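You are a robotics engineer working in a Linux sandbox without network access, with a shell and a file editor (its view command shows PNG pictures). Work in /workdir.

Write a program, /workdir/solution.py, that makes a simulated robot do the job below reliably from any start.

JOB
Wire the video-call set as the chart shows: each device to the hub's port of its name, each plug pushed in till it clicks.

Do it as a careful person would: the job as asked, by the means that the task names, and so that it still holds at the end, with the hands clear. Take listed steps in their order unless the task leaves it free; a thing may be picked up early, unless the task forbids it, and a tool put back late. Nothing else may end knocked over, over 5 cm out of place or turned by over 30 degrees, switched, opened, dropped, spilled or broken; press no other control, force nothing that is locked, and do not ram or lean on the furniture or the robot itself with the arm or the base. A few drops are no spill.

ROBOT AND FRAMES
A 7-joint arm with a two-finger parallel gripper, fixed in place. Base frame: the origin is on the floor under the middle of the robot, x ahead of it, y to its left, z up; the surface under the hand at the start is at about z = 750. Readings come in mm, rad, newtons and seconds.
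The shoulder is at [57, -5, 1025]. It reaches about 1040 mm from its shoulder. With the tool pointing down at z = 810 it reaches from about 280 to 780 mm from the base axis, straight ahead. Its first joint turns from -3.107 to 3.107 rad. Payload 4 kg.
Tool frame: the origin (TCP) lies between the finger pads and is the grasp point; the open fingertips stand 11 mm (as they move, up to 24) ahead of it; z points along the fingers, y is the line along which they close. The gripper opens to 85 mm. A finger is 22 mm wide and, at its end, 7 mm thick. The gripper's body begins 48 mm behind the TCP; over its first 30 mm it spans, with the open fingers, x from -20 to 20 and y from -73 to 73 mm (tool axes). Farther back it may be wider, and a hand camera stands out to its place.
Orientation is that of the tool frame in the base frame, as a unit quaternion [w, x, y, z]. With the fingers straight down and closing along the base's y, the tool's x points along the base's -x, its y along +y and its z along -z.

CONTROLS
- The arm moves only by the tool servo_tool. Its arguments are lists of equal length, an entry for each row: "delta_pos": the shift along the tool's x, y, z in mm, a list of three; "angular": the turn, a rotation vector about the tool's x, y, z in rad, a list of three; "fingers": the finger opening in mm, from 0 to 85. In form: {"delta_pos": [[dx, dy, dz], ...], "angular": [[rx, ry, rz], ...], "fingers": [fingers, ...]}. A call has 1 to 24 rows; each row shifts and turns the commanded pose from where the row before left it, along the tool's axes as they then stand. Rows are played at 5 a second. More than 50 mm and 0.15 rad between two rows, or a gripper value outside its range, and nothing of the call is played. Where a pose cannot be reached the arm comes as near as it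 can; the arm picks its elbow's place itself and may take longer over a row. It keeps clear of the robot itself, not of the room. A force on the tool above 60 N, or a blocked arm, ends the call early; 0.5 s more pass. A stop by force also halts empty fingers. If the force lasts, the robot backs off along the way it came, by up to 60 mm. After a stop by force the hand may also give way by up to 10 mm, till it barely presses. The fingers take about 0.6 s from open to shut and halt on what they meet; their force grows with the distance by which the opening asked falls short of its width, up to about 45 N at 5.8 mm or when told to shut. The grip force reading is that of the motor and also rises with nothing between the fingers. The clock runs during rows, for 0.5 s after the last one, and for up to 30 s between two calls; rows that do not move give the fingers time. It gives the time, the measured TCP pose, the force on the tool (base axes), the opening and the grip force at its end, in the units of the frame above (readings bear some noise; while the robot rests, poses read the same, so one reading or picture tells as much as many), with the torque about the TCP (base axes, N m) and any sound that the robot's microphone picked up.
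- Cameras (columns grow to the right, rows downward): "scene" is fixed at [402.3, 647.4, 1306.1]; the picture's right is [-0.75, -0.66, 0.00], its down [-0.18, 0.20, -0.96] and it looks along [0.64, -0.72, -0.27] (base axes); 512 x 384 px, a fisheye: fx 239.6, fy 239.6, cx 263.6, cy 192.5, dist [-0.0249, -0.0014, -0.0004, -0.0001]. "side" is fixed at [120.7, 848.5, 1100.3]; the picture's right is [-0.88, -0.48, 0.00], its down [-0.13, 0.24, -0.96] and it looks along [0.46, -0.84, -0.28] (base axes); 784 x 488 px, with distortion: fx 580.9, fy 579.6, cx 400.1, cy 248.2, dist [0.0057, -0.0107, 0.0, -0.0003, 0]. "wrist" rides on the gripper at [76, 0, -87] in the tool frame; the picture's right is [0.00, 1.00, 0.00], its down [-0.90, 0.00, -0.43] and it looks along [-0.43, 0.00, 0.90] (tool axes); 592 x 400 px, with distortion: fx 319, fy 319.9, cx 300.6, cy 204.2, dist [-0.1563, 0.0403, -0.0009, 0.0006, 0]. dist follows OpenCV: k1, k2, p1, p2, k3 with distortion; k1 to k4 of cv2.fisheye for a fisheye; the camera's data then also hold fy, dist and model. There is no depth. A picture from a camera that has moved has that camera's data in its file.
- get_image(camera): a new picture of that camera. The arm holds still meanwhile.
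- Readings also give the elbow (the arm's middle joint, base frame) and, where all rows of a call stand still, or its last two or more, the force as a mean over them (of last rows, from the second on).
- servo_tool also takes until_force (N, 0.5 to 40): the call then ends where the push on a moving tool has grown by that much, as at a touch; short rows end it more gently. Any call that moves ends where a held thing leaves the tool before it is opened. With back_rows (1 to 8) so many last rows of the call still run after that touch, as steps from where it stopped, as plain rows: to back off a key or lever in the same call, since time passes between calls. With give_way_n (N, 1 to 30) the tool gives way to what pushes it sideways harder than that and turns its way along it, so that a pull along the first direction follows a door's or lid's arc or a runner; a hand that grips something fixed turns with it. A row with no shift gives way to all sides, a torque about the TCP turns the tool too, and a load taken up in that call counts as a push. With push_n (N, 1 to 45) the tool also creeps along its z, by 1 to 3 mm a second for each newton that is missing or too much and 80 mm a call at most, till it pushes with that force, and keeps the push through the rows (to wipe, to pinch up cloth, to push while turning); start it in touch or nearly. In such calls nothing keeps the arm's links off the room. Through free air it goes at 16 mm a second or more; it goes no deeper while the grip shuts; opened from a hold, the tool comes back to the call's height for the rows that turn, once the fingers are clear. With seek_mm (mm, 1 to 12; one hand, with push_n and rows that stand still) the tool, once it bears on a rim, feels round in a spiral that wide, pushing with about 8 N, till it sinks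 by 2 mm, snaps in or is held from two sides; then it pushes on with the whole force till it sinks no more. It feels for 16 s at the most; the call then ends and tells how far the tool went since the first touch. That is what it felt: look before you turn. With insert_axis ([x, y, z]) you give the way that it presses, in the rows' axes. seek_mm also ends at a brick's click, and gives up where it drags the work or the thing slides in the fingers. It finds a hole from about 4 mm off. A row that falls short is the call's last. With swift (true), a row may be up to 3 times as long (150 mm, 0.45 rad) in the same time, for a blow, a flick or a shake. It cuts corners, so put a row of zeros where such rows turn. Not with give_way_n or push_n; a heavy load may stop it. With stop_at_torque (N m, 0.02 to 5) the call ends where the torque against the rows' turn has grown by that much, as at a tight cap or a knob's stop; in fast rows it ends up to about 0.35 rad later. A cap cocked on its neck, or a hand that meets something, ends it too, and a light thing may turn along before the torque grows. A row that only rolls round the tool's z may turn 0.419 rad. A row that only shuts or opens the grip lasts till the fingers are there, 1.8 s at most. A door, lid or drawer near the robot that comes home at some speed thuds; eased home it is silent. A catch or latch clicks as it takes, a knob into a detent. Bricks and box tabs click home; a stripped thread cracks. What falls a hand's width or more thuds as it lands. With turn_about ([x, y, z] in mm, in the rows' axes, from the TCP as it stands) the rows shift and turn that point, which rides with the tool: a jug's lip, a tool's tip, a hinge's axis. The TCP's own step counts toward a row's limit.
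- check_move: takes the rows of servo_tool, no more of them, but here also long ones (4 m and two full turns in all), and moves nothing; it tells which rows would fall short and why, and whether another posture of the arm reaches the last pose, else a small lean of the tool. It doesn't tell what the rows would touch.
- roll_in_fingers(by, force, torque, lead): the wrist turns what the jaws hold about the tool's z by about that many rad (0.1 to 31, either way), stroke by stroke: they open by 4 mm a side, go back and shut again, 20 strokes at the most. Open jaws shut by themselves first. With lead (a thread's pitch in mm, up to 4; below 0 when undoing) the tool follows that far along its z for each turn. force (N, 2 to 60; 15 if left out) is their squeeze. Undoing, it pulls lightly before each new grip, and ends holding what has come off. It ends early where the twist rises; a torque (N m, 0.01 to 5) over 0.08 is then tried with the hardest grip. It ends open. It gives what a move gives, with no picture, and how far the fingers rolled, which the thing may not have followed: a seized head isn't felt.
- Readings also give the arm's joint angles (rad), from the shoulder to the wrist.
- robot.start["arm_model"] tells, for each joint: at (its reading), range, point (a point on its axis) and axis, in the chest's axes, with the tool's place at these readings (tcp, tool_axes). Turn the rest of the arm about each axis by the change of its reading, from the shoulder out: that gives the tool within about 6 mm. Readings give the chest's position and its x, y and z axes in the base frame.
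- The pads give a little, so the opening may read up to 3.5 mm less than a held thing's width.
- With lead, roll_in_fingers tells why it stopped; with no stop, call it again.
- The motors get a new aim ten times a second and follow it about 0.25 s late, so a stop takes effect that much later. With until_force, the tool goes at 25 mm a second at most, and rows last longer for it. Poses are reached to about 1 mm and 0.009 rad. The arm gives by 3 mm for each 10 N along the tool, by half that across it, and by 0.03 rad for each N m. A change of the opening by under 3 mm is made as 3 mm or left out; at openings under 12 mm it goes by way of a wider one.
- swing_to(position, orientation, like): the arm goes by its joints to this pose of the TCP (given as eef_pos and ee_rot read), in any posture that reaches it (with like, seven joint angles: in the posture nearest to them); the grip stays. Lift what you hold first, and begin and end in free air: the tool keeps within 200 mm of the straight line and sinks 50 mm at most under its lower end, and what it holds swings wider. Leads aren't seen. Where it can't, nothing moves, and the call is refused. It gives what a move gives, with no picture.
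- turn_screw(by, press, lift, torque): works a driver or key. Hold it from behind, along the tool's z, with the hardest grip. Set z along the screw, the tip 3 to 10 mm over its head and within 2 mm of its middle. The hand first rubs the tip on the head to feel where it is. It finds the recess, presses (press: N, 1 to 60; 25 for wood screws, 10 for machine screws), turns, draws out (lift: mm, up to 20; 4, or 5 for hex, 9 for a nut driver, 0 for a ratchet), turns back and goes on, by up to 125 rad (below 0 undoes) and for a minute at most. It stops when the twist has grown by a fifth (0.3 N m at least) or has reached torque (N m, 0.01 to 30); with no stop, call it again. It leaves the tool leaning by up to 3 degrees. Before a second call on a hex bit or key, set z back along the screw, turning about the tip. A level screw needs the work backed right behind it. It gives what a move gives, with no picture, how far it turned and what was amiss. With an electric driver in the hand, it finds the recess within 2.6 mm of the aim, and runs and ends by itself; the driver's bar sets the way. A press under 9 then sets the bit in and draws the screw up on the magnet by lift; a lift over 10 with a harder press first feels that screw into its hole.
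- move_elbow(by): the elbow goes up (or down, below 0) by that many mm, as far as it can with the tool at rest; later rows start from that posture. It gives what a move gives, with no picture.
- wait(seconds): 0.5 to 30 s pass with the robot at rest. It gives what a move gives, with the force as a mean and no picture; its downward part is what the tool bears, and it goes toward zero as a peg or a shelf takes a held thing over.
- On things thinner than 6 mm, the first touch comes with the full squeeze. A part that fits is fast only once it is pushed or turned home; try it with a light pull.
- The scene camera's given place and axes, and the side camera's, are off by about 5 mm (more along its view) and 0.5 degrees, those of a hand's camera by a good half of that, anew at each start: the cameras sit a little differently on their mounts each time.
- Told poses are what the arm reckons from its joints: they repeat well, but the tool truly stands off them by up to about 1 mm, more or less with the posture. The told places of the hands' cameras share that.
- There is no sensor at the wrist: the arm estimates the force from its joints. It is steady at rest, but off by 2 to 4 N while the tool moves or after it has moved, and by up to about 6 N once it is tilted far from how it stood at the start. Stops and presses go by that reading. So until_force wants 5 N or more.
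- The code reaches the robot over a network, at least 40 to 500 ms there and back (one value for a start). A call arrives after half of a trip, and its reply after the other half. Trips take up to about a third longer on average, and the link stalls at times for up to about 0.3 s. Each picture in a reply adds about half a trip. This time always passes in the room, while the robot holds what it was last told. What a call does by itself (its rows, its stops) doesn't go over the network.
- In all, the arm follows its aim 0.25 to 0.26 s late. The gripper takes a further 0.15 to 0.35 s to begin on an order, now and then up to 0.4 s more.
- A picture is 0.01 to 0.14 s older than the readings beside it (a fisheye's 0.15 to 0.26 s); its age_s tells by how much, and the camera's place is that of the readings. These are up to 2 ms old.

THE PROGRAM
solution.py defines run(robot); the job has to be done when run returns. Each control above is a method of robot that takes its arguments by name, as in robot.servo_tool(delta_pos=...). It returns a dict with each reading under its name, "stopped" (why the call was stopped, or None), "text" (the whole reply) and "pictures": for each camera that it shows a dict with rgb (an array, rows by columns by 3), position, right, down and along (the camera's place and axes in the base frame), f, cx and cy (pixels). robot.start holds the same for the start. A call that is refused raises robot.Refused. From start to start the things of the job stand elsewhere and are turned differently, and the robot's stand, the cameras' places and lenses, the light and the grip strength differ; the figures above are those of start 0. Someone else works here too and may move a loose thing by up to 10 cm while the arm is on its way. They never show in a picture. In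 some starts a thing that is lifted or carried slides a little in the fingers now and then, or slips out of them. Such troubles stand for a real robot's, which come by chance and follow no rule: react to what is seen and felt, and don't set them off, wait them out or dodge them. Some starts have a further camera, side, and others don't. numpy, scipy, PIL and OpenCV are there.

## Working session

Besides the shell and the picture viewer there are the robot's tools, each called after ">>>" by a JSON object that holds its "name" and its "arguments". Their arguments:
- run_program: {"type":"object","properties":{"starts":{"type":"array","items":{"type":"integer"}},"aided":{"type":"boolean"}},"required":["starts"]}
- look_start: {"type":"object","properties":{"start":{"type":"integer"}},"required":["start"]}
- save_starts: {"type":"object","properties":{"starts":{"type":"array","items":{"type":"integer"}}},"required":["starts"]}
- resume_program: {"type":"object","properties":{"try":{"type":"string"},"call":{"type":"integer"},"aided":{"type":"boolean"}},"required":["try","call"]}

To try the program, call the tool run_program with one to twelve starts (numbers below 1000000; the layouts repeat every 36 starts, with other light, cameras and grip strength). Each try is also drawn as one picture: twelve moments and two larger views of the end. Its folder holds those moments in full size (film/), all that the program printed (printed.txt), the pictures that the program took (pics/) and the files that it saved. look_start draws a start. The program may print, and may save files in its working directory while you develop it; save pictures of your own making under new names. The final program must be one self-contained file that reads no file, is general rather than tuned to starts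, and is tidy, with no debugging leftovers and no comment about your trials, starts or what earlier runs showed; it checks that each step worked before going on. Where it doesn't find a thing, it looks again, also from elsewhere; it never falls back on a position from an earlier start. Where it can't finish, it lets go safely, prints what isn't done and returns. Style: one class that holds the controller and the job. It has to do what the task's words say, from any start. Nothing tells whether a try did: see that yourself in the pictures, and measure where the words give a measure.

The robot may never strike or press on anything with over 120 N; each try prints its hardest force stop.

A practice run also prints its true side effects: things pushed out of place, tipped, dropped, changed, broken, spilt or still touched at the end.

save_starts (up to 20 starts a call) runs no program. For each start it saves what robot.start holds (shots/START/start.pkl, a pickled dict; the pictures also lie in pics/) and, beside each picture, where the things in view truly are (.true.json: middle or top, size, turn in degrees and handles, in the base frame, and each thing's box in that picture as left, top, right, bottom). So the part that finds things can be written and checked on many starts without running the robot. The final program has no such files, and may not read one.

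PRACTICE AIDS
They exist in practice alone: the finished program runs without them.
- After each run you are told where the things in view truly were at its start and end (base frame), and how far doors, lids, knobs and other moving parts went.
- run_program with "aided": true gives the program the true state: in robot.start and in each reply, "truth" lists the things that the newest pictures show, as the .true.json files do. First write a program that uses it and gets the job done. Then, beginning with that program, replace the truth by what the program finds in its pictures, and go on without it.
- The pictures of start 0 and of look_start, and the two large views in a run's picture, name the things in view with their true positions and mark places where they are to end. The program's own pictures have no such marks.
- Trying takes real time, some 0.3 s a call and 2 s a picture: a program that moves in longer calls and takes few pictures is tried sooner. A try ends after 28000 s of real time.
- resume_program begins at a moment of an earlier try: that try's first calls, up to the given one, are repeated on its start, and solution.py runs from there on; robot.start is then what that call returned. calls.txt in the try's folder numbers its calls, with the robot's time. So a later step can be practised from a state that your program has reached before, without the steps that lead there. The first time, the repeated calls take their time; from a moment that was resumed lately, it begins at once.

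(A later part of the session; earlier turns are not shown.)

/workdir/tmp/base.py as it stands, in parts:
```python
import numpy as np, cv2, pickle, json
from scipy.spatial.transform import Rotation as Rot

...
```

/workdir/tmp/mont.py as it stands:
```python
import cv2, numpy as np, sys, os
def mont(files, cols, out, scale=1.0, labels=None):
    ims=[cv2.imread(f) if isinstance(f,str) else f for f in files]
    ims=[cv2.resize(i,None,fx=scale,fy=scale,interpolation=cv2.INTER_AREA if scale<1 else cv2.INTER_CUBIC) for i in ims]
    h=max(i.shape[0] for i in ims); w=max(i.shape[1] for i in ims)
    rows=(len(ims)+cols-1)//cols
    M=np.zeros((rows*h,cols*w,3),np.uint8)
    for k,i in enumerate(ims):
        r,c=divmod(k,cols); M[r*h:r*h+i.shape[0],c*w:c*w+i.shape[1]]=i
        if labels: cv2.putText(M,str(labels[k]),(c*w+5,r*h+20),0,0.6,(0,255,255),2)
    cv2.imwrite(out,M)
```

View /workdir/tmp/b.png

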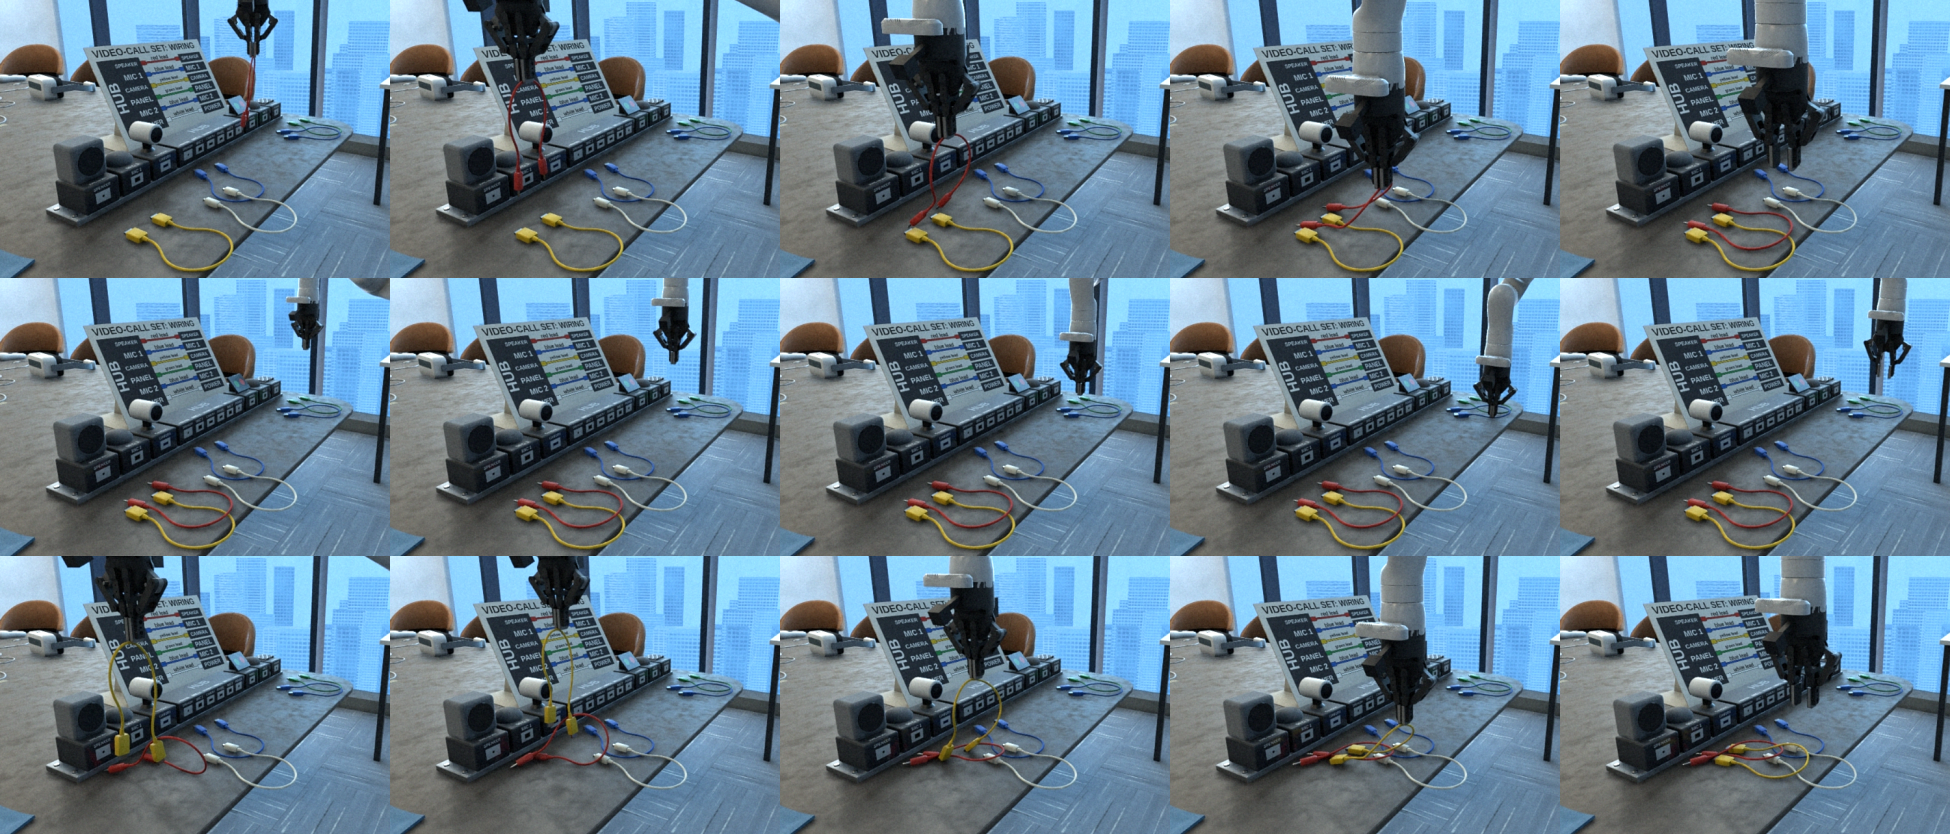

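```bash
cd /workdir; mkdir -p src; cat > src/a_head.py <<'E'
"""Wires the video-call set: six leads, each from a device to the hub's port of the same name.

Lengths are in mm, angles in rad, forces in N. Poses are 4 x 4 matrices in the robot's base frame.
The rail's frame lies in the middle of the hub's face, at the height of the ports, with x into the
ports and y to the left. A plug's frame lies in the middle of its body, with x towards its tip.
"""
from types import SimpleNamespace as Record

import cv2
import numpy as np
from scipy.spatial.transform import Rotation

# The wiring chart: name, colour of the lead, and the y of the device's and the hub's port.
CHART = (
    ("SPEAKER", "red", 345.0, 110.0),
    ("MIC 1", "blue", 265.0, 66.0),
    ("CAMERA", "yellow", 185.0, 22.0),
    ("PANEL", "green", -185.0, -22.0),
    ("MIC 2", "blue", -265.0, -66.0),
    ("POWER", "white", -345.0, -110.0),
)
PORTS = np.array(sorted(y for row in CHART for y in row[2:]))
PLATE = (15.0, 10.0)  # half width and half height of the light plate round a port
PORT_HEIGHT = 37.0  # above the table
TABLE = 750.0

E
cat > src/b_geom.py <<'E'

# ------------------------------------------------------------------------------------ geometry
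def frame(at=(0, 0, 0), yaw=0.0, pitch=0.0, roll=0.0):
    """A pose from its place and angles; a positive pitch lowers its x axis."""
    pose = np.eye(4)
    pose[:3, :3] = Rotation.from_euler("ZYX", [yaw, pitch, roll]).as_matrix()
    pose[:3, 3] = at
    return pose


def nudge(step):
    """A pose from a shift and a rotation vector."""
    pose = np.eye(4)
    pose[:3, :3] = Rotation.from_rotvec(step[3:6]).as_matrix()
    pose[:3, 3] = step[:3]
    return pose


def between(start, end):
    """The shift and rotation vector that lead from one pose to another, in the first one's axes."""
    step = np.linalg.inv(start) @ end
    return np.r_[step[:3, 3], Rotation.from_matrix(step[:3, :3]).as_rotvec()]


def shifted(pose, by):
    """The pose, shifted along the base's axes."""
    return frame(by) @ pose


def carry(pose, points):
    """Points of the pose's frame in the frame that the pose is given in."""
    return np.asarray(points, float) @ pose[:3, :3].T + pose[:3, 3]


def heading(pose):
    return np.arctan2(pose[1, 0], pose[0, 0])


def wrapped(angle):
    return (angle + np.pi) % (2 * np.pi) - np.pi


def hand(at, yaw=0.0, tilt=0.0, roll=0.0):
    """A tool pose with the camera ahead and the fingers tilted forward from straight down."""
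    return frame(at, yaw, 0.0, roll) @ frame(pitch=-tilt, roll=np.pi)


def camera_pose(picture):
    pose = np.eye(4)
    axes = np.array([picture["right"], picture["down"], picture["along"]]).T
    pose[:3, :3] = Rotation.from_matrix(axes).as_matrix()
    pose[:3, 3] = picture["position"]
    return pose


def project(view, points, pose=None):
    """Pixels of points in a view; what lies far outside the lens's field stays outside."""
    local = carry(np.linalg.inv(view.pose if pose is None else pose), points)
    flat = local[..., :2] / np.maximum(local[..., 2:], 1.0)
    x, y = np.moveaxis(np.clip(flat, -2.0, 2.0), -1, 0)
    k1, k2, p1, p2, k3 = view.dist
    r2 = x * x + y * y
    gain = 1 + r2 * (k1 + r2 * (k2 + r2 * k3))
    bent = np.stack([x * gain + 2 * p1 * x * y + p2 * (r2 + 2 * x * x),
                     y * gain + p1 * (r2 + 2 * y * y) + 2 * p2 * x * y], -1)
    return bent * view.focal + view.centre


def sample(image, pixels, outside=np.nan):
    """A one-channel image's values at the pixels."""
    return ndimage.map_coordinates(image, [pixels[..., 1], pixels[..., 0]], order=1, cval=outside)


def find_edges(image, pixels, outward, reach):
    """Where the image falls off most steeply along each outward direction, and by how much."""
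    steps = np.arange(-reach - 1.0, reach + 1.01, 0.25)
    profile = sample(image, pixels[:, None] + outward[:, None] * steps[:, None])
    slope = -ndimage.gaussian_filter1d(profile, 2.0, axis=1, order=1, mode="nearest") * 4
    slope = np.nan_to_num(slope, nan=-1.0)
    best = 4 + np.argmax((slope * (1 - 0.3 * (steps / reach) ** 2))[:, 4:-4], axis=1)
    rows = np.arange(len(pixels))
    before, peak, after = (slope[rows, best + k] for k in (-2, 0, 2))
    bend = before - 2 * peak + after
    fine = np.clip(0.5 * (before - after) / np.minimum(bend, -1e-9), -1, 1)
    good = (bend < 0) & (np.minimum(before, after) > 0)
    return steps[best] + 0.5 * fine, np.where(good, peak, 0.0)


def solve(misfit, start, spread, scale):
    """Robust least squares, with a prior of the given spread round zero."""
    guess = np.array(start, float)
    for _ in range(3):
        error = misfit(guess)
        slopes = np.stack([(misfit(guess + 1e-3 * step) - error) / 1e-3
                           for step in np.diag(spread)], 1)
        weight = 1 / (1 + (error / scale) ** 2) / scale ** 2
        normal = slopes.T @ (weight[:, None] * slopes) + np.eye(len(guess))
        guess -= spread * np.linalg.solve(normal, slopes.T @ (weight * error) + guess / spread)
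    return guess

E
sed -i 's/^from scipy.spatial.transform import Rotation/from scipy import ndimage\nfrom scipy.spatial.transform import Rotation/' src/a_head.py
cat > src/c_rail.py <<'E'

# ------------------------------------------------------------------------------ seeing the rail
def spot_rail(view):
    """The rail's rough pose, from the row of light plates, and how clearly they stand out."""
    xs, ys = np.arange(450.0, 860.0, 1.5), np.arange(-650.0, 850.0, 2.0)
    grid = np.stack(np.meshgrid(xs, ys, [TABLE + PORT_HEIGHT], indexing="ij"), -1)[:, :, 0]
    light = np.log(view.grey + 8)

    def at(y, z):
        return sample(light, project(view, grid + [0, y, z]))

    plate = np.min([at(y, z) for y in (-11, 11) for z in (-5, 0, 5)], 0)
    around = np.max([at(-21, 0), at(21, 0), at(-9, -16), at(9, -16)], 0)
    likeness = np.clip(np.nan_to_num(plate - around), 0, 0.5)
    best = (0.0, None)
    for yaw in np.radians(np.arange(-12, 12.1, 0.5)):
        score = sum(np.roll(likeness, (round(y * np.sin(yaw) / 1.5), round(-y * np.cos(yaw) / 2)),
                            (0, 1)) for y in PORTS)
        i, j = np.unravel_index(np.argmax(score), score.shape)
        if score[i, j] > best[0]:
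            best = (score[i, j], frame(grid[i, j], yaw))
    return best[1], best[0]


def plate_edges(view, rail, reach):
    """Points on the plates' rims (rail frame), their outward directions and the pixels found."""
    w, h = PLATE
    rim = [((0, s * w, z), (0, s, 0)) for s in (-1, 1) for z in np.linspace(-h + 3, h - 3, 6)]
    rim += [((0, y, s * h), (0, 0, s)) for s in (-1, 1) for y in np.linspace(-w + 3, w - 3, 8)]
    points = np.array([np.add(point, (0, y, 0)) for y in PORTS for point, _ in rim])
    out = np.array([way for _ in PORTS for _, way in rim], float)
    pixels = project(view, carry(rail, points))
    along = project(view, carry(rail, points + np.cross(out, (1, 0, 0)))) - pixels
    normal = along[:, ::-1] * [1, -1] / (np.linalg.norm(along, axis=1, keepdims=True) + 1e-9)
    growth = np.sum((project(view, carry(rail, points + out)) - pixels) * normal, 1)
    normal *= np.sign(growth)[:, None]
    offset, slope = find_edges(view.grey, pixels, normal, reach)
    level = np.nan_to_num(sample(view.grey, pixels), nan=1e6)
    keep = (slope > 0.08 * level) & (np.abs(growth) > 0.35) & (sample(view.free, pixels, 0) > 0.99)
    return Record(points=points[keep], normal=normal[keep],
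                  pixels=(pixels + normal * offset[:, None])[keep])


def plate_misfit(view, edges, rail, pose=None):
    return np.sum((project(view, carry(rail, edges.points), pose) - edges.pixels) * edges.normal, 1)


def fit_rail(view, rail, spread, reaches=(4, 2.5, 1.5)):
    """The rail's pose as one view shows it, and the number of rim points that agree."""
    step = np.zeros(6)
    for reach in reaches:
        edges = plate_edges(view, rail @ nudge(step), reach)
        step = solve(lambda s: plate_misfit(view, edges, rail @ nudge(s)), step, spread, reach / 4)
    fitted = rail @ nudge(step)
    return fitted, int(np.sum(np.abs(plate_misfit(view, edges, fitted)) < 0.7))

E
cat > src/f_arm.py <<'E'

class Setback(Exception):
    """A step didn't work; the job looks again and goes on."""


class WiringJob:
    """The arm's controller and the job."""

    def __init__(self, robot):
        self.robot = robot
        self.reading = robot.start
        self.aim = self.tool()
        self.fingers = OPEN
        self.heard = []
        model = robot.start["arm_model"]
        chest = np.eye(4)
        chest[:3, :3] = np.array(robot.start["chest axes"]).T
        chest[:3, 3] = robot.start["chest position"]
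        joints = carry(chest, model["point"])
        self.shoulder = joints[1]
        self.upper_arm = np.linalg.norm(joints[3] - joints[1])
        self.forearm = np.linalg.norm(joints[5] - joints[3])
        self.hand_length = np.linalg.norm(carry(chest, model["tcp"]) - joints[5])
        self.camera = np.linalg.inv(self.aim) @ camera_pose(robot.start["pictures"]["wrist"])
        self.mount = np.eye(4)  # how the camera sits off its told place
        self.rail = None
        self.table = TABLE

    # ---------------------------------------------------------------------------------- motion
    def tool(self):
        w, x, y, z = self.reading["ee_rot"]
        pose = frame(self.reading["eef_pos"])
        pose[:3, :3] = Rotation.from_quat([x, y, z, w]).as_matrix()
        return pose

    def force(self):
        return np.array(self.reading.get("mean force", self.reading["contact_force"]), float)

    def command(self, control, **arguments):
        self.reading = getattr(self.robot, control)(**arguments)
        if self.reading.get("heard"):
            self.heard.append(str(self.reading["heard"]))

    def slack(self, pose):
        """How well the arm reaches a pose: above zero, it does."""
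        to_wrist = pose[:3, 3] - self.hand_length * pose[:3, 2] - self.shoulder
        span = np.linalg.norm(to_wrist)
        way = to_wrist / span
        up = np.array([0, 0, 1.0]) - way * way[2]
        along = (span ** 2 + self.upper_arm ** 2 - self.forearm ** 2) / (2 * span)
        rise = np.sqrt(max(self.upper_arm ** 2 - along ** 2, 0.0))
        forearm = to_wrist - along * way - rise * up / np.linalg.norm(up)
        bend = np.arccos(np.clip(forearm @ pose[:3, 2] / np.linalg.norm(forearm), -1, 1))
        return min(span - 255, self.upper_arm + self.forearm - 12 - span, 200 * (1.95 - bend))

    def play(self, poses, step=45.0, rest=0, **options):
        """Plays rows from the aim through the poses. Tells whether all of them ran."""
        rows = []
        for pose in poses:
            move = between(self.aim, pose)
            count = int(max(1, np.ceil(np.linalg.norm(move[:3]) / step),
                            np.ceil(np.linalg.norm(move[3:]) / min(0.14, step / 120))))
            path = [self.aim @ nudge(move * k / count) for k in range(count + 1)]
            rows += [between(a, b) for a, b in zip(path, path[1:])]
            self.aim = pose
        rows += [np.zeros(6)] * rest
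        for first in range(0, len(rows), 24):
            part = np.array(rows[first:first + 24])
            self.command("servo_tool", delta_pos=part[:, :3].tolist(), angular=part[:, 3:].tolist(),
                         fingers=[self.fingers] * len(part), **options)
            if self.reading["stopped"] or "out of reach" in self.reading["text"]:
                self.aim = self.tool()
                return False
        return True

    def trust_reading(self):
        """Draws the aim towards the measured pose, so that no error builds up between them."""
        error = between(self.aim, self.tool())
        near = np.linalg.norm(error[:3]) < 2 and np.linalg.norm(error[3:]) < 0.015
        self.aim = self.aim @ nudge(error * (0.5 if near else 1.0))

    def move(self, *poses, step=45.0, rest=0, within=3.0):
        """Goes through the poses in free air and makes sure that the tool got there."""
        if min(map(self.slack, poses)) < -8:
            raise Setback("a pose is out of reach")
        for _ in range(3):
            self.trust_reading()
            ran = self.play(poses, step, rest)
            error = between(poses[-1], self.tool())
            if np.linalg.norm(error[:3]) < within and np.linalg.norm(error[3:]) < 0.03:
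                return
            if not ran or np.linalg.norm(self.force()) > 12:
                raise Setback("the arm was held up on its way")
            poses = poses[-1:]
        if np.linalg.norm(error[:3]) > 3:
            raise Setback("the arm doesn't reach its aim")

    def grip(self, opening):
        self.fingers = float(opening)
        self.play([self.aim], rest=2)

    def swing(self, pose):
        """Goes to a pose high above the table in a posture that leaves the wrist room to turn."""
        x, y, z, w = Rotation.from_matrix(pose[:3, :3]).as_quat()
        like = [float(np.arctan2(pose[1, 3], pose[0, 3])), 0.4, 0.0, 1.9, 0.0, 0.3, 0.0]
        self.command("swing_to", position=pose[:3, 3].tolist(), orientation=[w, x, y, z], like=like)
        self.aim = self.tool()

    def look(self):
        """A view from the hand's camera."""
        reply = self.robot.get_image(camera="wrist")
        if reply.get("heard"):
            self.heard.append(str(reply["heard"]))
        return self.view_of(reply["pictures"]["wrist"], self.reading["finger_gap"])

    def view_of(self, picture, gap):
        rgb = np.asarray(picture["rgb"], np.float32)
        view = Record(rgb=rgb, grey=rgb.mean(2), told=camera_pose(picture), dist=picture["dist"],
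                      focal=np.array([picture["f"], picture["fy"]]),
                      centre=np.array([picture["cx"], picture["cy"]]), maps={})
        view.pose = view.told @ self.mount
        view.free = np.ones(rgb.shape[:2], np.float32)
        for block in finger_blocks(gap):
            pixels = project(view, block, self.camera @ self.mount)
            cv2.fillConvexPoly(view.free, cv2.convexHull(np.round(pixels).astype(np.int32)), 0.0)
        return view

    def eye_at(self, target, distance, yaw=0.0, tilt=0.45, roll=0.0, above=0.0):
        """The tool pose that sees a point from so far, that many rad above the picture's middle."""
        pose = hand((0, 0, 0), yaw, tilt, roll)
        seen = carry(pose @ self.camera, distance * np.array([0, -np.sin(above), np.cos(above)]))
        return shifted(pose, np.asarray(target) - seen)

    # -------------------------------------------------------------------------------- the rail
    def find_rail(self):
        self.swing(hand((500, 100, 1020), tilt=0.6))
        for y in (100, 300, -100, 200, 0):
            self.move(hand((510, y, 935), tilt=0.78), rest=1)
            view = self.look()
            rough, score = spot_rail(view)
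            if score > 2.0:
                self.rail, agreeing = fit_rail(view, rough, LOOSE_RAIL)
                if agreeing > 100:
                    return
        raise Setback("the hub isn't to be seen")

    def calibrate(self):
        """Looks at the ports from several sides and fits the rail's pose and the camera's mount."""
        views = []
        for y, yaw, tilt, roll in ((260, 0.5, 0.9, 0.0), (200, -0.1, 0.6, -0.3), (60, -0.5, 0.8, 0.0),
                                   (0, 0.0, 0.45, 0.0), (-60, 0.5, 0.8, 0.0), (-200, 0.1, 0.6, 0.3),
                                   (-260, -0.5, 0.9, 0.0)):
            options = [self.eye_at(carry(self.rail, (0, y, 0)), 215, heading(self.rail) + yaw,
                                   tilt * less, roll, above) for less in (1.0, 0.85, 0.7, 0.55)
                       for above in (0.25,)]
            pose = next((pose for pose in options if self.slack(pose) > 0), None)
            if pose is not None:
                self.move(pose, rest=2)
                views.append(self.look())
        self.fit_mount(views)

    def fit_mount(self, views):
        found = []
        for view in views:
            seen, agreeing = fit_rail(view, self.rail, LOOSE_RAIL, (7, 4, 2.5, 1.5))
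            if agreeing > 50:
                found.append((view, plate_edges(view, seen, 1.5)))
        if len(found) < 4:
            raise Setback("the ports are not seen well enough")
        level = frame((*self.rail[:2, 3], TABLE + PORT_HEIGHT), heading(self.rail))

        def misfit(steps):
            mount, rail, *wobbles = map(nudge, steps.reshape(-1, 6))
            return np.concatenate([plate_misfit(view, edges, level @ rail, view.told @ mount @ wobble)
                                   for (view, edges), wobble in zip(found, wobbles)])

        spread = np.r_[[3] * 3, [0.006] * 3, 10, 10, 0.7, 1e-3, 1e-3, 0.05,
                       np.tile([0.3] * 3 + [0.001] * 3, len(found))]
        steps = np.zeros(len(spread))
        for scale in (4.0, 1.0, 0.5):
            steps = solve(misfit, steps, spread, scale)
        self.mount, self.rail = nudge(steps[:6]), level @ nudge(steps[6:12])
        self.table = self.rail[2, 3] - PORT_HEIGHT
        self.note("calib", steps[:12].round(4), np.abs(steps[12:].reshape(-1, 6)).max(0).round(4), np.median(np.abs(misfit(steps))).round(2), [len(e.points) for _, e in found], self.rail[:3, 3].round(1), heading(self.rail))

    def note(self, *a):
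        print(f"[{self.reading['clock']:.0f}]", *a)
E
cat >> src/a_head.py <<'E'
OPEN = 85.0
LOOSE_RAIL = np.array([5, 5, 3, 0.005, 0.005, 0.02])


def finger_blocks(gap):
    """The corners of blocks (tool frame) that enclose the fingers at this opening."""
    tip = 24 - 13 * (gap / OPEN) ** 2.5
    blocks = []
    for side in (-1, 1):
        inner = gap / 2
        for depth, ys, zs in ((11, (inner, inner + 8), (tip - 38, tip)),
                              (14, (inner + 2, inner + 18), (tip - 60, tip - 26)),
                              (20, (inner + 6, max(inner + 32, 62)), (-75, tip - 42))):
            blocks.append(np.array([(x, side * y, z) for x in (-depth, depth) for y in ys for z in zs]))
    return blocks

E
cat > mk.sh <<'E'
#!/bin/bash
# usage: mk.sh tail.py
cd /workdir; cat src/[a-z]_*.py > main.py; cat main.py $1 > solution.py; python3 -m py_compile solution.py
E
chmod +x mk.sh; cat > tmp/t1.py <<'E'

def run(robot):
    j = WiringJob(robot)
    print(j.camera.round(4).tolist())
    j.find_rail(); j.note(j.rail[:3,3].round(1), heading(j.rail), j.reading['joint angles'])
    j.calibrate()
    for y in (-270,0,270):
        j.move(j.eye_at(carry(j.rail,(-140,y,-37)),380,0,0.45,above=0.18),rest=1); j.look()
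    j.note(j.reading['joint angles'])
E
./mk.sh tmp/t1.py
```

```text
(no output)
```

>>> {"name": "run_program", "arguments": {"starts": [10,17,24,30]}}

```text
start 10: the program ran to its end; ended at 38 s after 23 calls; force stops 0; side effects: none; picture: runs/012_start10/film.png
truly, at the start (base frame, mm): red lead middle [447.0, 147.0, 754.0]; red plug middle [548.0, 175.0, 756.0], turned -90.0 degrees; red plug middle [546.0, 119.0, 756.0], turned -90.0 degrees; blue lead middle [464.0, 258.0, 753.0]; blue plug middle [550.0, 315.0, 756.0], turned -72.0 degrees; blue plug middle [567.0, 261.0, 756.0], turned -72.0 degrees; yellow lead middle [423.0, 531.0, 754.0]; yellow plug middle [509.0, 586.0, 755.0], turned -72.0 degrees; yellow plug middle [525.0, 532.0, 756.0], turned -75.0 degrees; green lead middle [436.0, -143.0, 752.0]; green plug middle [537.0, -131.0, 755.0], turned -99.0 degrees; green plug middle [527.0, -186.0, 755.0], turned -99.0 degrees; blue lead middle [405.0, 70.0, 753.0]; blue plug middle [506.0, 46.0, 756.0], turned -119.0 degrees; blue plug middle [479.0, -3.0, 756.0], turned -119.0 degrees; white lead middle [469.0, 485.0, 753.0]
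truly, at the end (base frame, mm): red lead middle [447.0, 147.0, 754.0]; red plug middle [548.0, 175.0, 756.0], turned -90.0 degrees; red plug middle [546.0, 119.0, 756.0], turned -90.0 degrees; blue lead middle [464.0, 258.0, 753.0]; blue plug middle [550.0, 315.0, 756.0], turned -72.0 degrees; blue plug middle [567.0, 261.0, 756.0], turned -72.0 degrees; yellow lead middle [423.0, 531.0, 754.0]; yellow plug middle [509.0, 586.0, 755.0], turned -72.0 degrees; yellow plug middle [525.0, 532.0, 756.0], turned -75.0 degrees; green lead middle [436.0, -143.0, 752.0]; green plug middle [537.0, -131.0, 755.0], turned -99.0 degrees; green plug middle [527.0, -186.0, 755.0], turned -99.0 degrees; blue lead middle [405.0, 70.0, 753.0]; blue plug middle [506.0, 46.0, 756.0], turned -119.0 degrees; blue plug middle [479.0, -3.0, 756.0], turned -119.0 degrees; white lead middle [469.0, 485.0, 753.0]
[[-0.0023, -0.9021, -0.4315, 75.7273], [1.0, -0.0019, -0.0014, -0.1516], [0.0005, -0.4315, 0.9021, -86.3516], [0.0, 0.0, 0.0, 1.0]]
[13] [608.9 200.3 786.3] -0.005707282642945708 [1.36, 0.478, 1.285, 2.421, 0.841, -0.333, -1.215]
[29] calib [ 3.2930e-01 -3.0438e+00  2.5513e+00  8.0000e-03  0.0000e+00 -5.0000e-03
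  4.7455e+00 -5.3730e-01 -6.6200e-01 -0.0000e+00  4.2000e-03  5.1000e-03] [3.415e-01 2.180e-01 2.442e-01 3.000e-04 1.400e-03 2.400e-03] 0.21 [127, 203, 248, 210, 230, 210, 138] [613.6 199.7 786.3] -0.000590629692989735
[38] [1.339, 0.504, 0.22, 1.395, 0.34, 1.084, -1.29]

start 17: the program crashed; ended at 22 s after 11 calls; force stops 0; side effects: none; picture: runs/012_start17/film.png
truly, at the start (base frame, mm): red lead middle [360.0, 2.0, 752.0]; red plug middle [442.0, 65.0, 756.0], turned -68.0 degrees; red plug middle [463.0, 13.0, 756.0], turned -68.0 degrees; blue lead middle [388.0, 183.0, 753.0]; blue plug middle [491.0, 171.0, 756.0], turned -112.0 degrees; blue plug middle [470.0, 119.0, 756.0], turned -112.0 degrees; yellow lead middle [307.0, 436.0, 751.0]; yellow plug middle [396.0, 484.0, 755.0], turned -77.0 degrees; yellow plug middle [408.0, 430.0, 755.0], turned -77.0 degrees; green lead middle [411.0, -282.0, 752.0]; green plug middle [509.0, -256.0, 755.0], turned -92.0 degrees; green plug middle [507.0, -312.0, 755.0], turned -92.0 degrees; blue lead middle [318.0, -57.0, 754.0]; blue plug middle [421.0, -52.0, 757.0], turned -101.0 degrees; blue plug middle [409.0, -107.0, 756.0], turned -103.0 degrees; white lead middle [384.0, 340.0, 753.0]
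truly, at the end (base frame, mm): red lead middle [360.0, 2.0, 752.0]; red plug middle [442.0, 65.0, 756.0], turned -68.0 degrees; red plug middle [463.0, 13.0, 756.0], turned -68.0 degrees; blue lead middle [388.0, 183.0, 753.0]; blue plug middle [491.0, 171.0, 756.0], turned -112.0 degrees; blue plug middle [470.0, 119.0, 756.0], turned -112.0 degrees; yellow lead middle [307.0, 436.0, 751.0]; yellow plug middle [396.0, 484.0, 755.0], turned -77.0 degrees; yellow plug middle [408.0, 430.0, 755.0], turned -77.0 degrees; green lead middle [411.0, -282.0, 752.0]; green plug middle [509.0, -256.0, 755.0], turned -92.0 degrees; green plug middle [507.0, -312.0, 755.0], turned -92.0 degrees; blue lead middle [318.0, -57.0, 754.0]; blue plug middle [421.0, -52.0, 757.0], turned -101.0 degrees; blue plug middle [409.0, -107.0, 756.0], turned -103.0 degrees; white lead middle [384.0, 340.0, 753.0]
[[-0.0006, -0.9022, -0.4313, 75.8], [1.0, -0.0007, 0.0, 0.1], [-0.0003, -0.4313, 0.9022, -86.1], [0.0, 0.0, 0.0, 1.0]]
Traceback (most recent call last):
  File "solution.py", line 391, in run
    j.find_rail(); j.note(j.rail[:3,3].round(1), heading(j.rail), j.reading['joint angles'])
    ~~~~~~~~~~~^^
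  File "solution.py", line 344, in find_rail
    raise Setback("the hub isn't to be seen")
<run_path>.Setback: the hub isn't to be seen

start 24: the program ran to its end; ended at 40 s after 23 calls; force stops 0; side effects: none; picture: runs/012_start24/film.png
truly, at the start (base frame, mm): red lead middle [524.0, -18.0, 754.0]; red plug middle [586.0, 69.0, 756.0], turned -51.0 degrees; red plug middle [617.0, 21.0, 756.0], turned -51.0 degrees; blue lead middle [559.0, 177.0, 754.0]; blue plug middle [662.0, 181.0, 756.0], turned -103.0 degrees; blue plug middle [649.0, 127.0, 756.0], turned -103.0 degrees; yellow lead middle [540.0, 518.0, 752.0]; yellow plug middle [636.0, 485.0, 755.0], turned -125.0 degrees; yellow plug middle [605.0, 439.0, 755.0], turned -125.0 degrees; green lead middle [437.0, -216.0, 748.0]; green plug middle [538.0, -213.0, 755.0], turned -104.0 degrees; green plug middle [525.0, -267.0, 755.0], turned -104.0 degrees; blue lead middle [542.0, -78.0, 754.0]; blue plug middle [645.0, -95.0, 756.0], turned -114.0 degrees; blue plug middle [620.0, -146.0, 756.0], turned -116.0 degrees; white lead middle [526.0, 239.0, 753.0]
truly, at the end (base frame, mm): red lead middle [524.0, -18.0, 754.0]; red plug middle [586.0, 69.0, 756.0], turned -51.0 degrees; red plug middle [617.0, 21.0, 756.0], turned -51.0 degrees; blue lead middle [559.0, 177.0, 754.0]; blue plug middle [662.0, 181.0, 756.0], turned -103.0 degrees; blue plug middle [649.0, 127.0, 756.0], turned -103.0 degrees; yellow lead middle [540.0, 518.0, 752.0]; yellow plug middle [636.0, 485.0, 755.0], turned -125.0 degrees; yellow plug middle [605.0, 439.0, 755.0], turned -125.0 degrees; green lead middle [437.0, -216.0, 748.0]; green plug middle [538.0, -213.0, 755.0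], turned -104.0 degrees; green plug middle [525.0, -267.0, 755.0], turned -104.0 degrees; blue lead middle [542.0, -78.0, 754.0]; blue plug middle [645.0, -95.0, 756.0], turned -114.0 degrees; blue plug middle [620.0, -146.0, 756.0], turned -116.0 degrees; white lead middle [526.0, 239.0, 753.0]
[[-0.0017, -0.9038, -0.428, 76.9], [1.0, -0.0014, -0.0011, -0.2], [0.0004, -0.428, 0.9038, -85.9], [0.0, 0.0, 0.0, 1.0]]
[12] [710.2  98.6 793.4] 9.783909248620675e-06 [1.347, 0.473, 1.274, 2.423, 0.829, -0.337, -1.197]
[31] calib [-9.7400e-01  3.4366e+00  8.2750e+00  6.8000e-03  1.0000e-04  1.7000e-03
  9.6950e-01  5.3030e-01 -7.9160e-01  4.0000e-04  3.1000e-03 -1.6000e-03] [0.176  0.2358 0.2106 0.0003 0.0014 0.0011] 0.13 [127, 214, 245, 224, 244, 212, 130] [711.1  99.1 786.2] -0.001540498098396833
[40] [0.476, 0.508, -0.709, 1.531, 0.819, 1.117, -1.428]

start 30: the program ran to its end; ended at 42 s after 23 calls; force stops 0; side effects: none; picture: runs/012_start30/film.png
truly, at the start (base frame, mm): red lead middle [541.0, -18.0, 755.0]; red plug middle [634.0, 15.0, 757.0], turned -88.0 degrees; red plug middle [647.0, -43.0, 757.0], turned -89.0 degrees; blue lead middle [541.0, 45.0, 754.0]; blue plug middle [614.0, 115.0, 756.0], turned -61.0 degrees; blue plug middle [643.0, 67.0, 756.0], turned -62.0 degrees; yellow lead middle [564.0, 481.0, 752.0]; yellow plug middle [665.0, 470.0, 755.0], turned -112.0 degrees; yellow plug middle [644.0, 418.0, 755.0], turned -112.0 degrees; green lead middle [547.0, -345.0, 752.0]; green plug middle [636.0, -295.0, 755.0], turned -77.0 degrees; green plug middle [649.0, -350.0, 755.0], turned -77.0 degrees; blue lead middle [548.0, -85.0, 753.0]; blue plug middle [644.0, -121.0, 756.0], turned -125.0 degrees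; blue plug middle [612.0, -167.0, 756.0], turned -125.0 degrees; white lead middle [538.0, 327.0, 753.0]
truly, at the end (base frame, mm): red lead middle [541.0, -18.0, 755.0]; red plug middle [634.0, 15.0, 757.0], turned -88.0 degrees; red plug middle [647.0, -43.0, 757.0], turned -89.0 degrees; blue lead middle [541.0, 45.0, 754.0]; blue plug middle [614.0, 115.0, 756.0], turned -61.0 degrees; blue plug middle [643.0, 67.0, 756.0], turned -62.0 degrees; yellow lead middle [564.0, 481.0, 752.0]; yellow plug middle [665.0, 470.0, 755.0], turned -112.0 degrees; yellow plug middle [644.0, 418.0, 755.0], turned -112.0 degrees; green lead middle [547.0, -345.0, 752.0]; green plug middle [636.0, -295.0, 755.0], turned -77.0 degrees; green plug middle [649.0, -350.0, 755.0], turned -77.0 degrees; blue lead middle [548.0, -85.0, 753.0]; blue plug middle [644.0, -121.0, 756.0], turned -125.0 degrees; blue plug middle [612.0, -167.0, 756.0], turned -125.0 degrees; white lead middle [538.0, 327.0, 753.0]
[[0.0008, -0.9036, -0.4283, 76.3295], [1.0, 0.0003, 0.0011, 0.6472], [-0.0008, -0.4283, 0.9036, -86.0528], [0.0, 0.0, 0.0, 1.0]]
[12] [711.6  49.4 789. ] 0.0005205878111881506 [1.375, 0.511, 1.333, 2.423, 0.925, -0.377, -1.302]
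[32] calib [-1.7428e+00  2.4913e+00  3.9446e+00  7.7000e-03  2.7000e-03 -2.0000e-04
  3.0750e-01  9.9070e-01 -1.1093e+00  2.0000e-04  4.9000e-03 -1.2000e-03] [0.2134 0.216  0.1407 0.0005 0.0019 0.0024] 0.21 [127, 209, 247, 224, 243, 212, 131] [711.9  50.4 785.9] -0.0006692582020510311
[41] [0.248, 0.489, -0.916, 1.648, 0.89, 1.112, -1.45]
```

```bash
cd /workdir; cat > tmp/off.py <<'E'
import sys,glob,json,pickle,re
sys.path.insert(0,'/workdir'); sys.path.insert(0,'/workdir/tmp')
import numpy as np, cv2
import main as M
from main import *
from mont import mont
np.set_printoptions(precision=3,suppress=True,linewidth=200)
def pic(f):
    p=json.load(open(f[:-4]+'.json')); p['rgb']=cv2.imread(f)[...,::-1].copy(); return p
def job(run):
    s=int(re.search(r'start(\d+)',run).group(1))%36
    return WiringJob(Record(start=pickle.load(open(f'/workdir/shots/{s}/start.pkl','rb'))))
def files(run): return sorted(glob.glob(f'/workdir/runs/{run}/pics/*wrist.png'))
def bgr(v,g=1.): return np.clip(v.rgb[...,::-1]*g,0,255).astype(np.uint8).copy()
E
python3 - <<'E'
import sys; sys.path.insert(0,'tmp')
from off import *
ims=[]
for run,idx in (('012_start17',[1]),('012_start24',[1,2,3,4,5,9,10,11])):
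    j=job(run); fs=files(run)
    for i in idx:
        v=j.view_of(pic(fs[i]),85); im=bgr(v,1.3)
        cs,_=cv2.findContours((v.free<.5).astype('uint8'),cv2.RETR_LIST,1); cv2.drawContours(im,cs,-1,(0,255,255),1)
        if i==1: r,s=spot_rail(v); print(run,r[:3,3],s)
        ims.append(im)
mont(ims,3,'tmp/a.png')
E
```

```text
012_start17 [561. 104. 787.] 3.4480014
012_start24 [711.  98. 787.] 4.8522205
```

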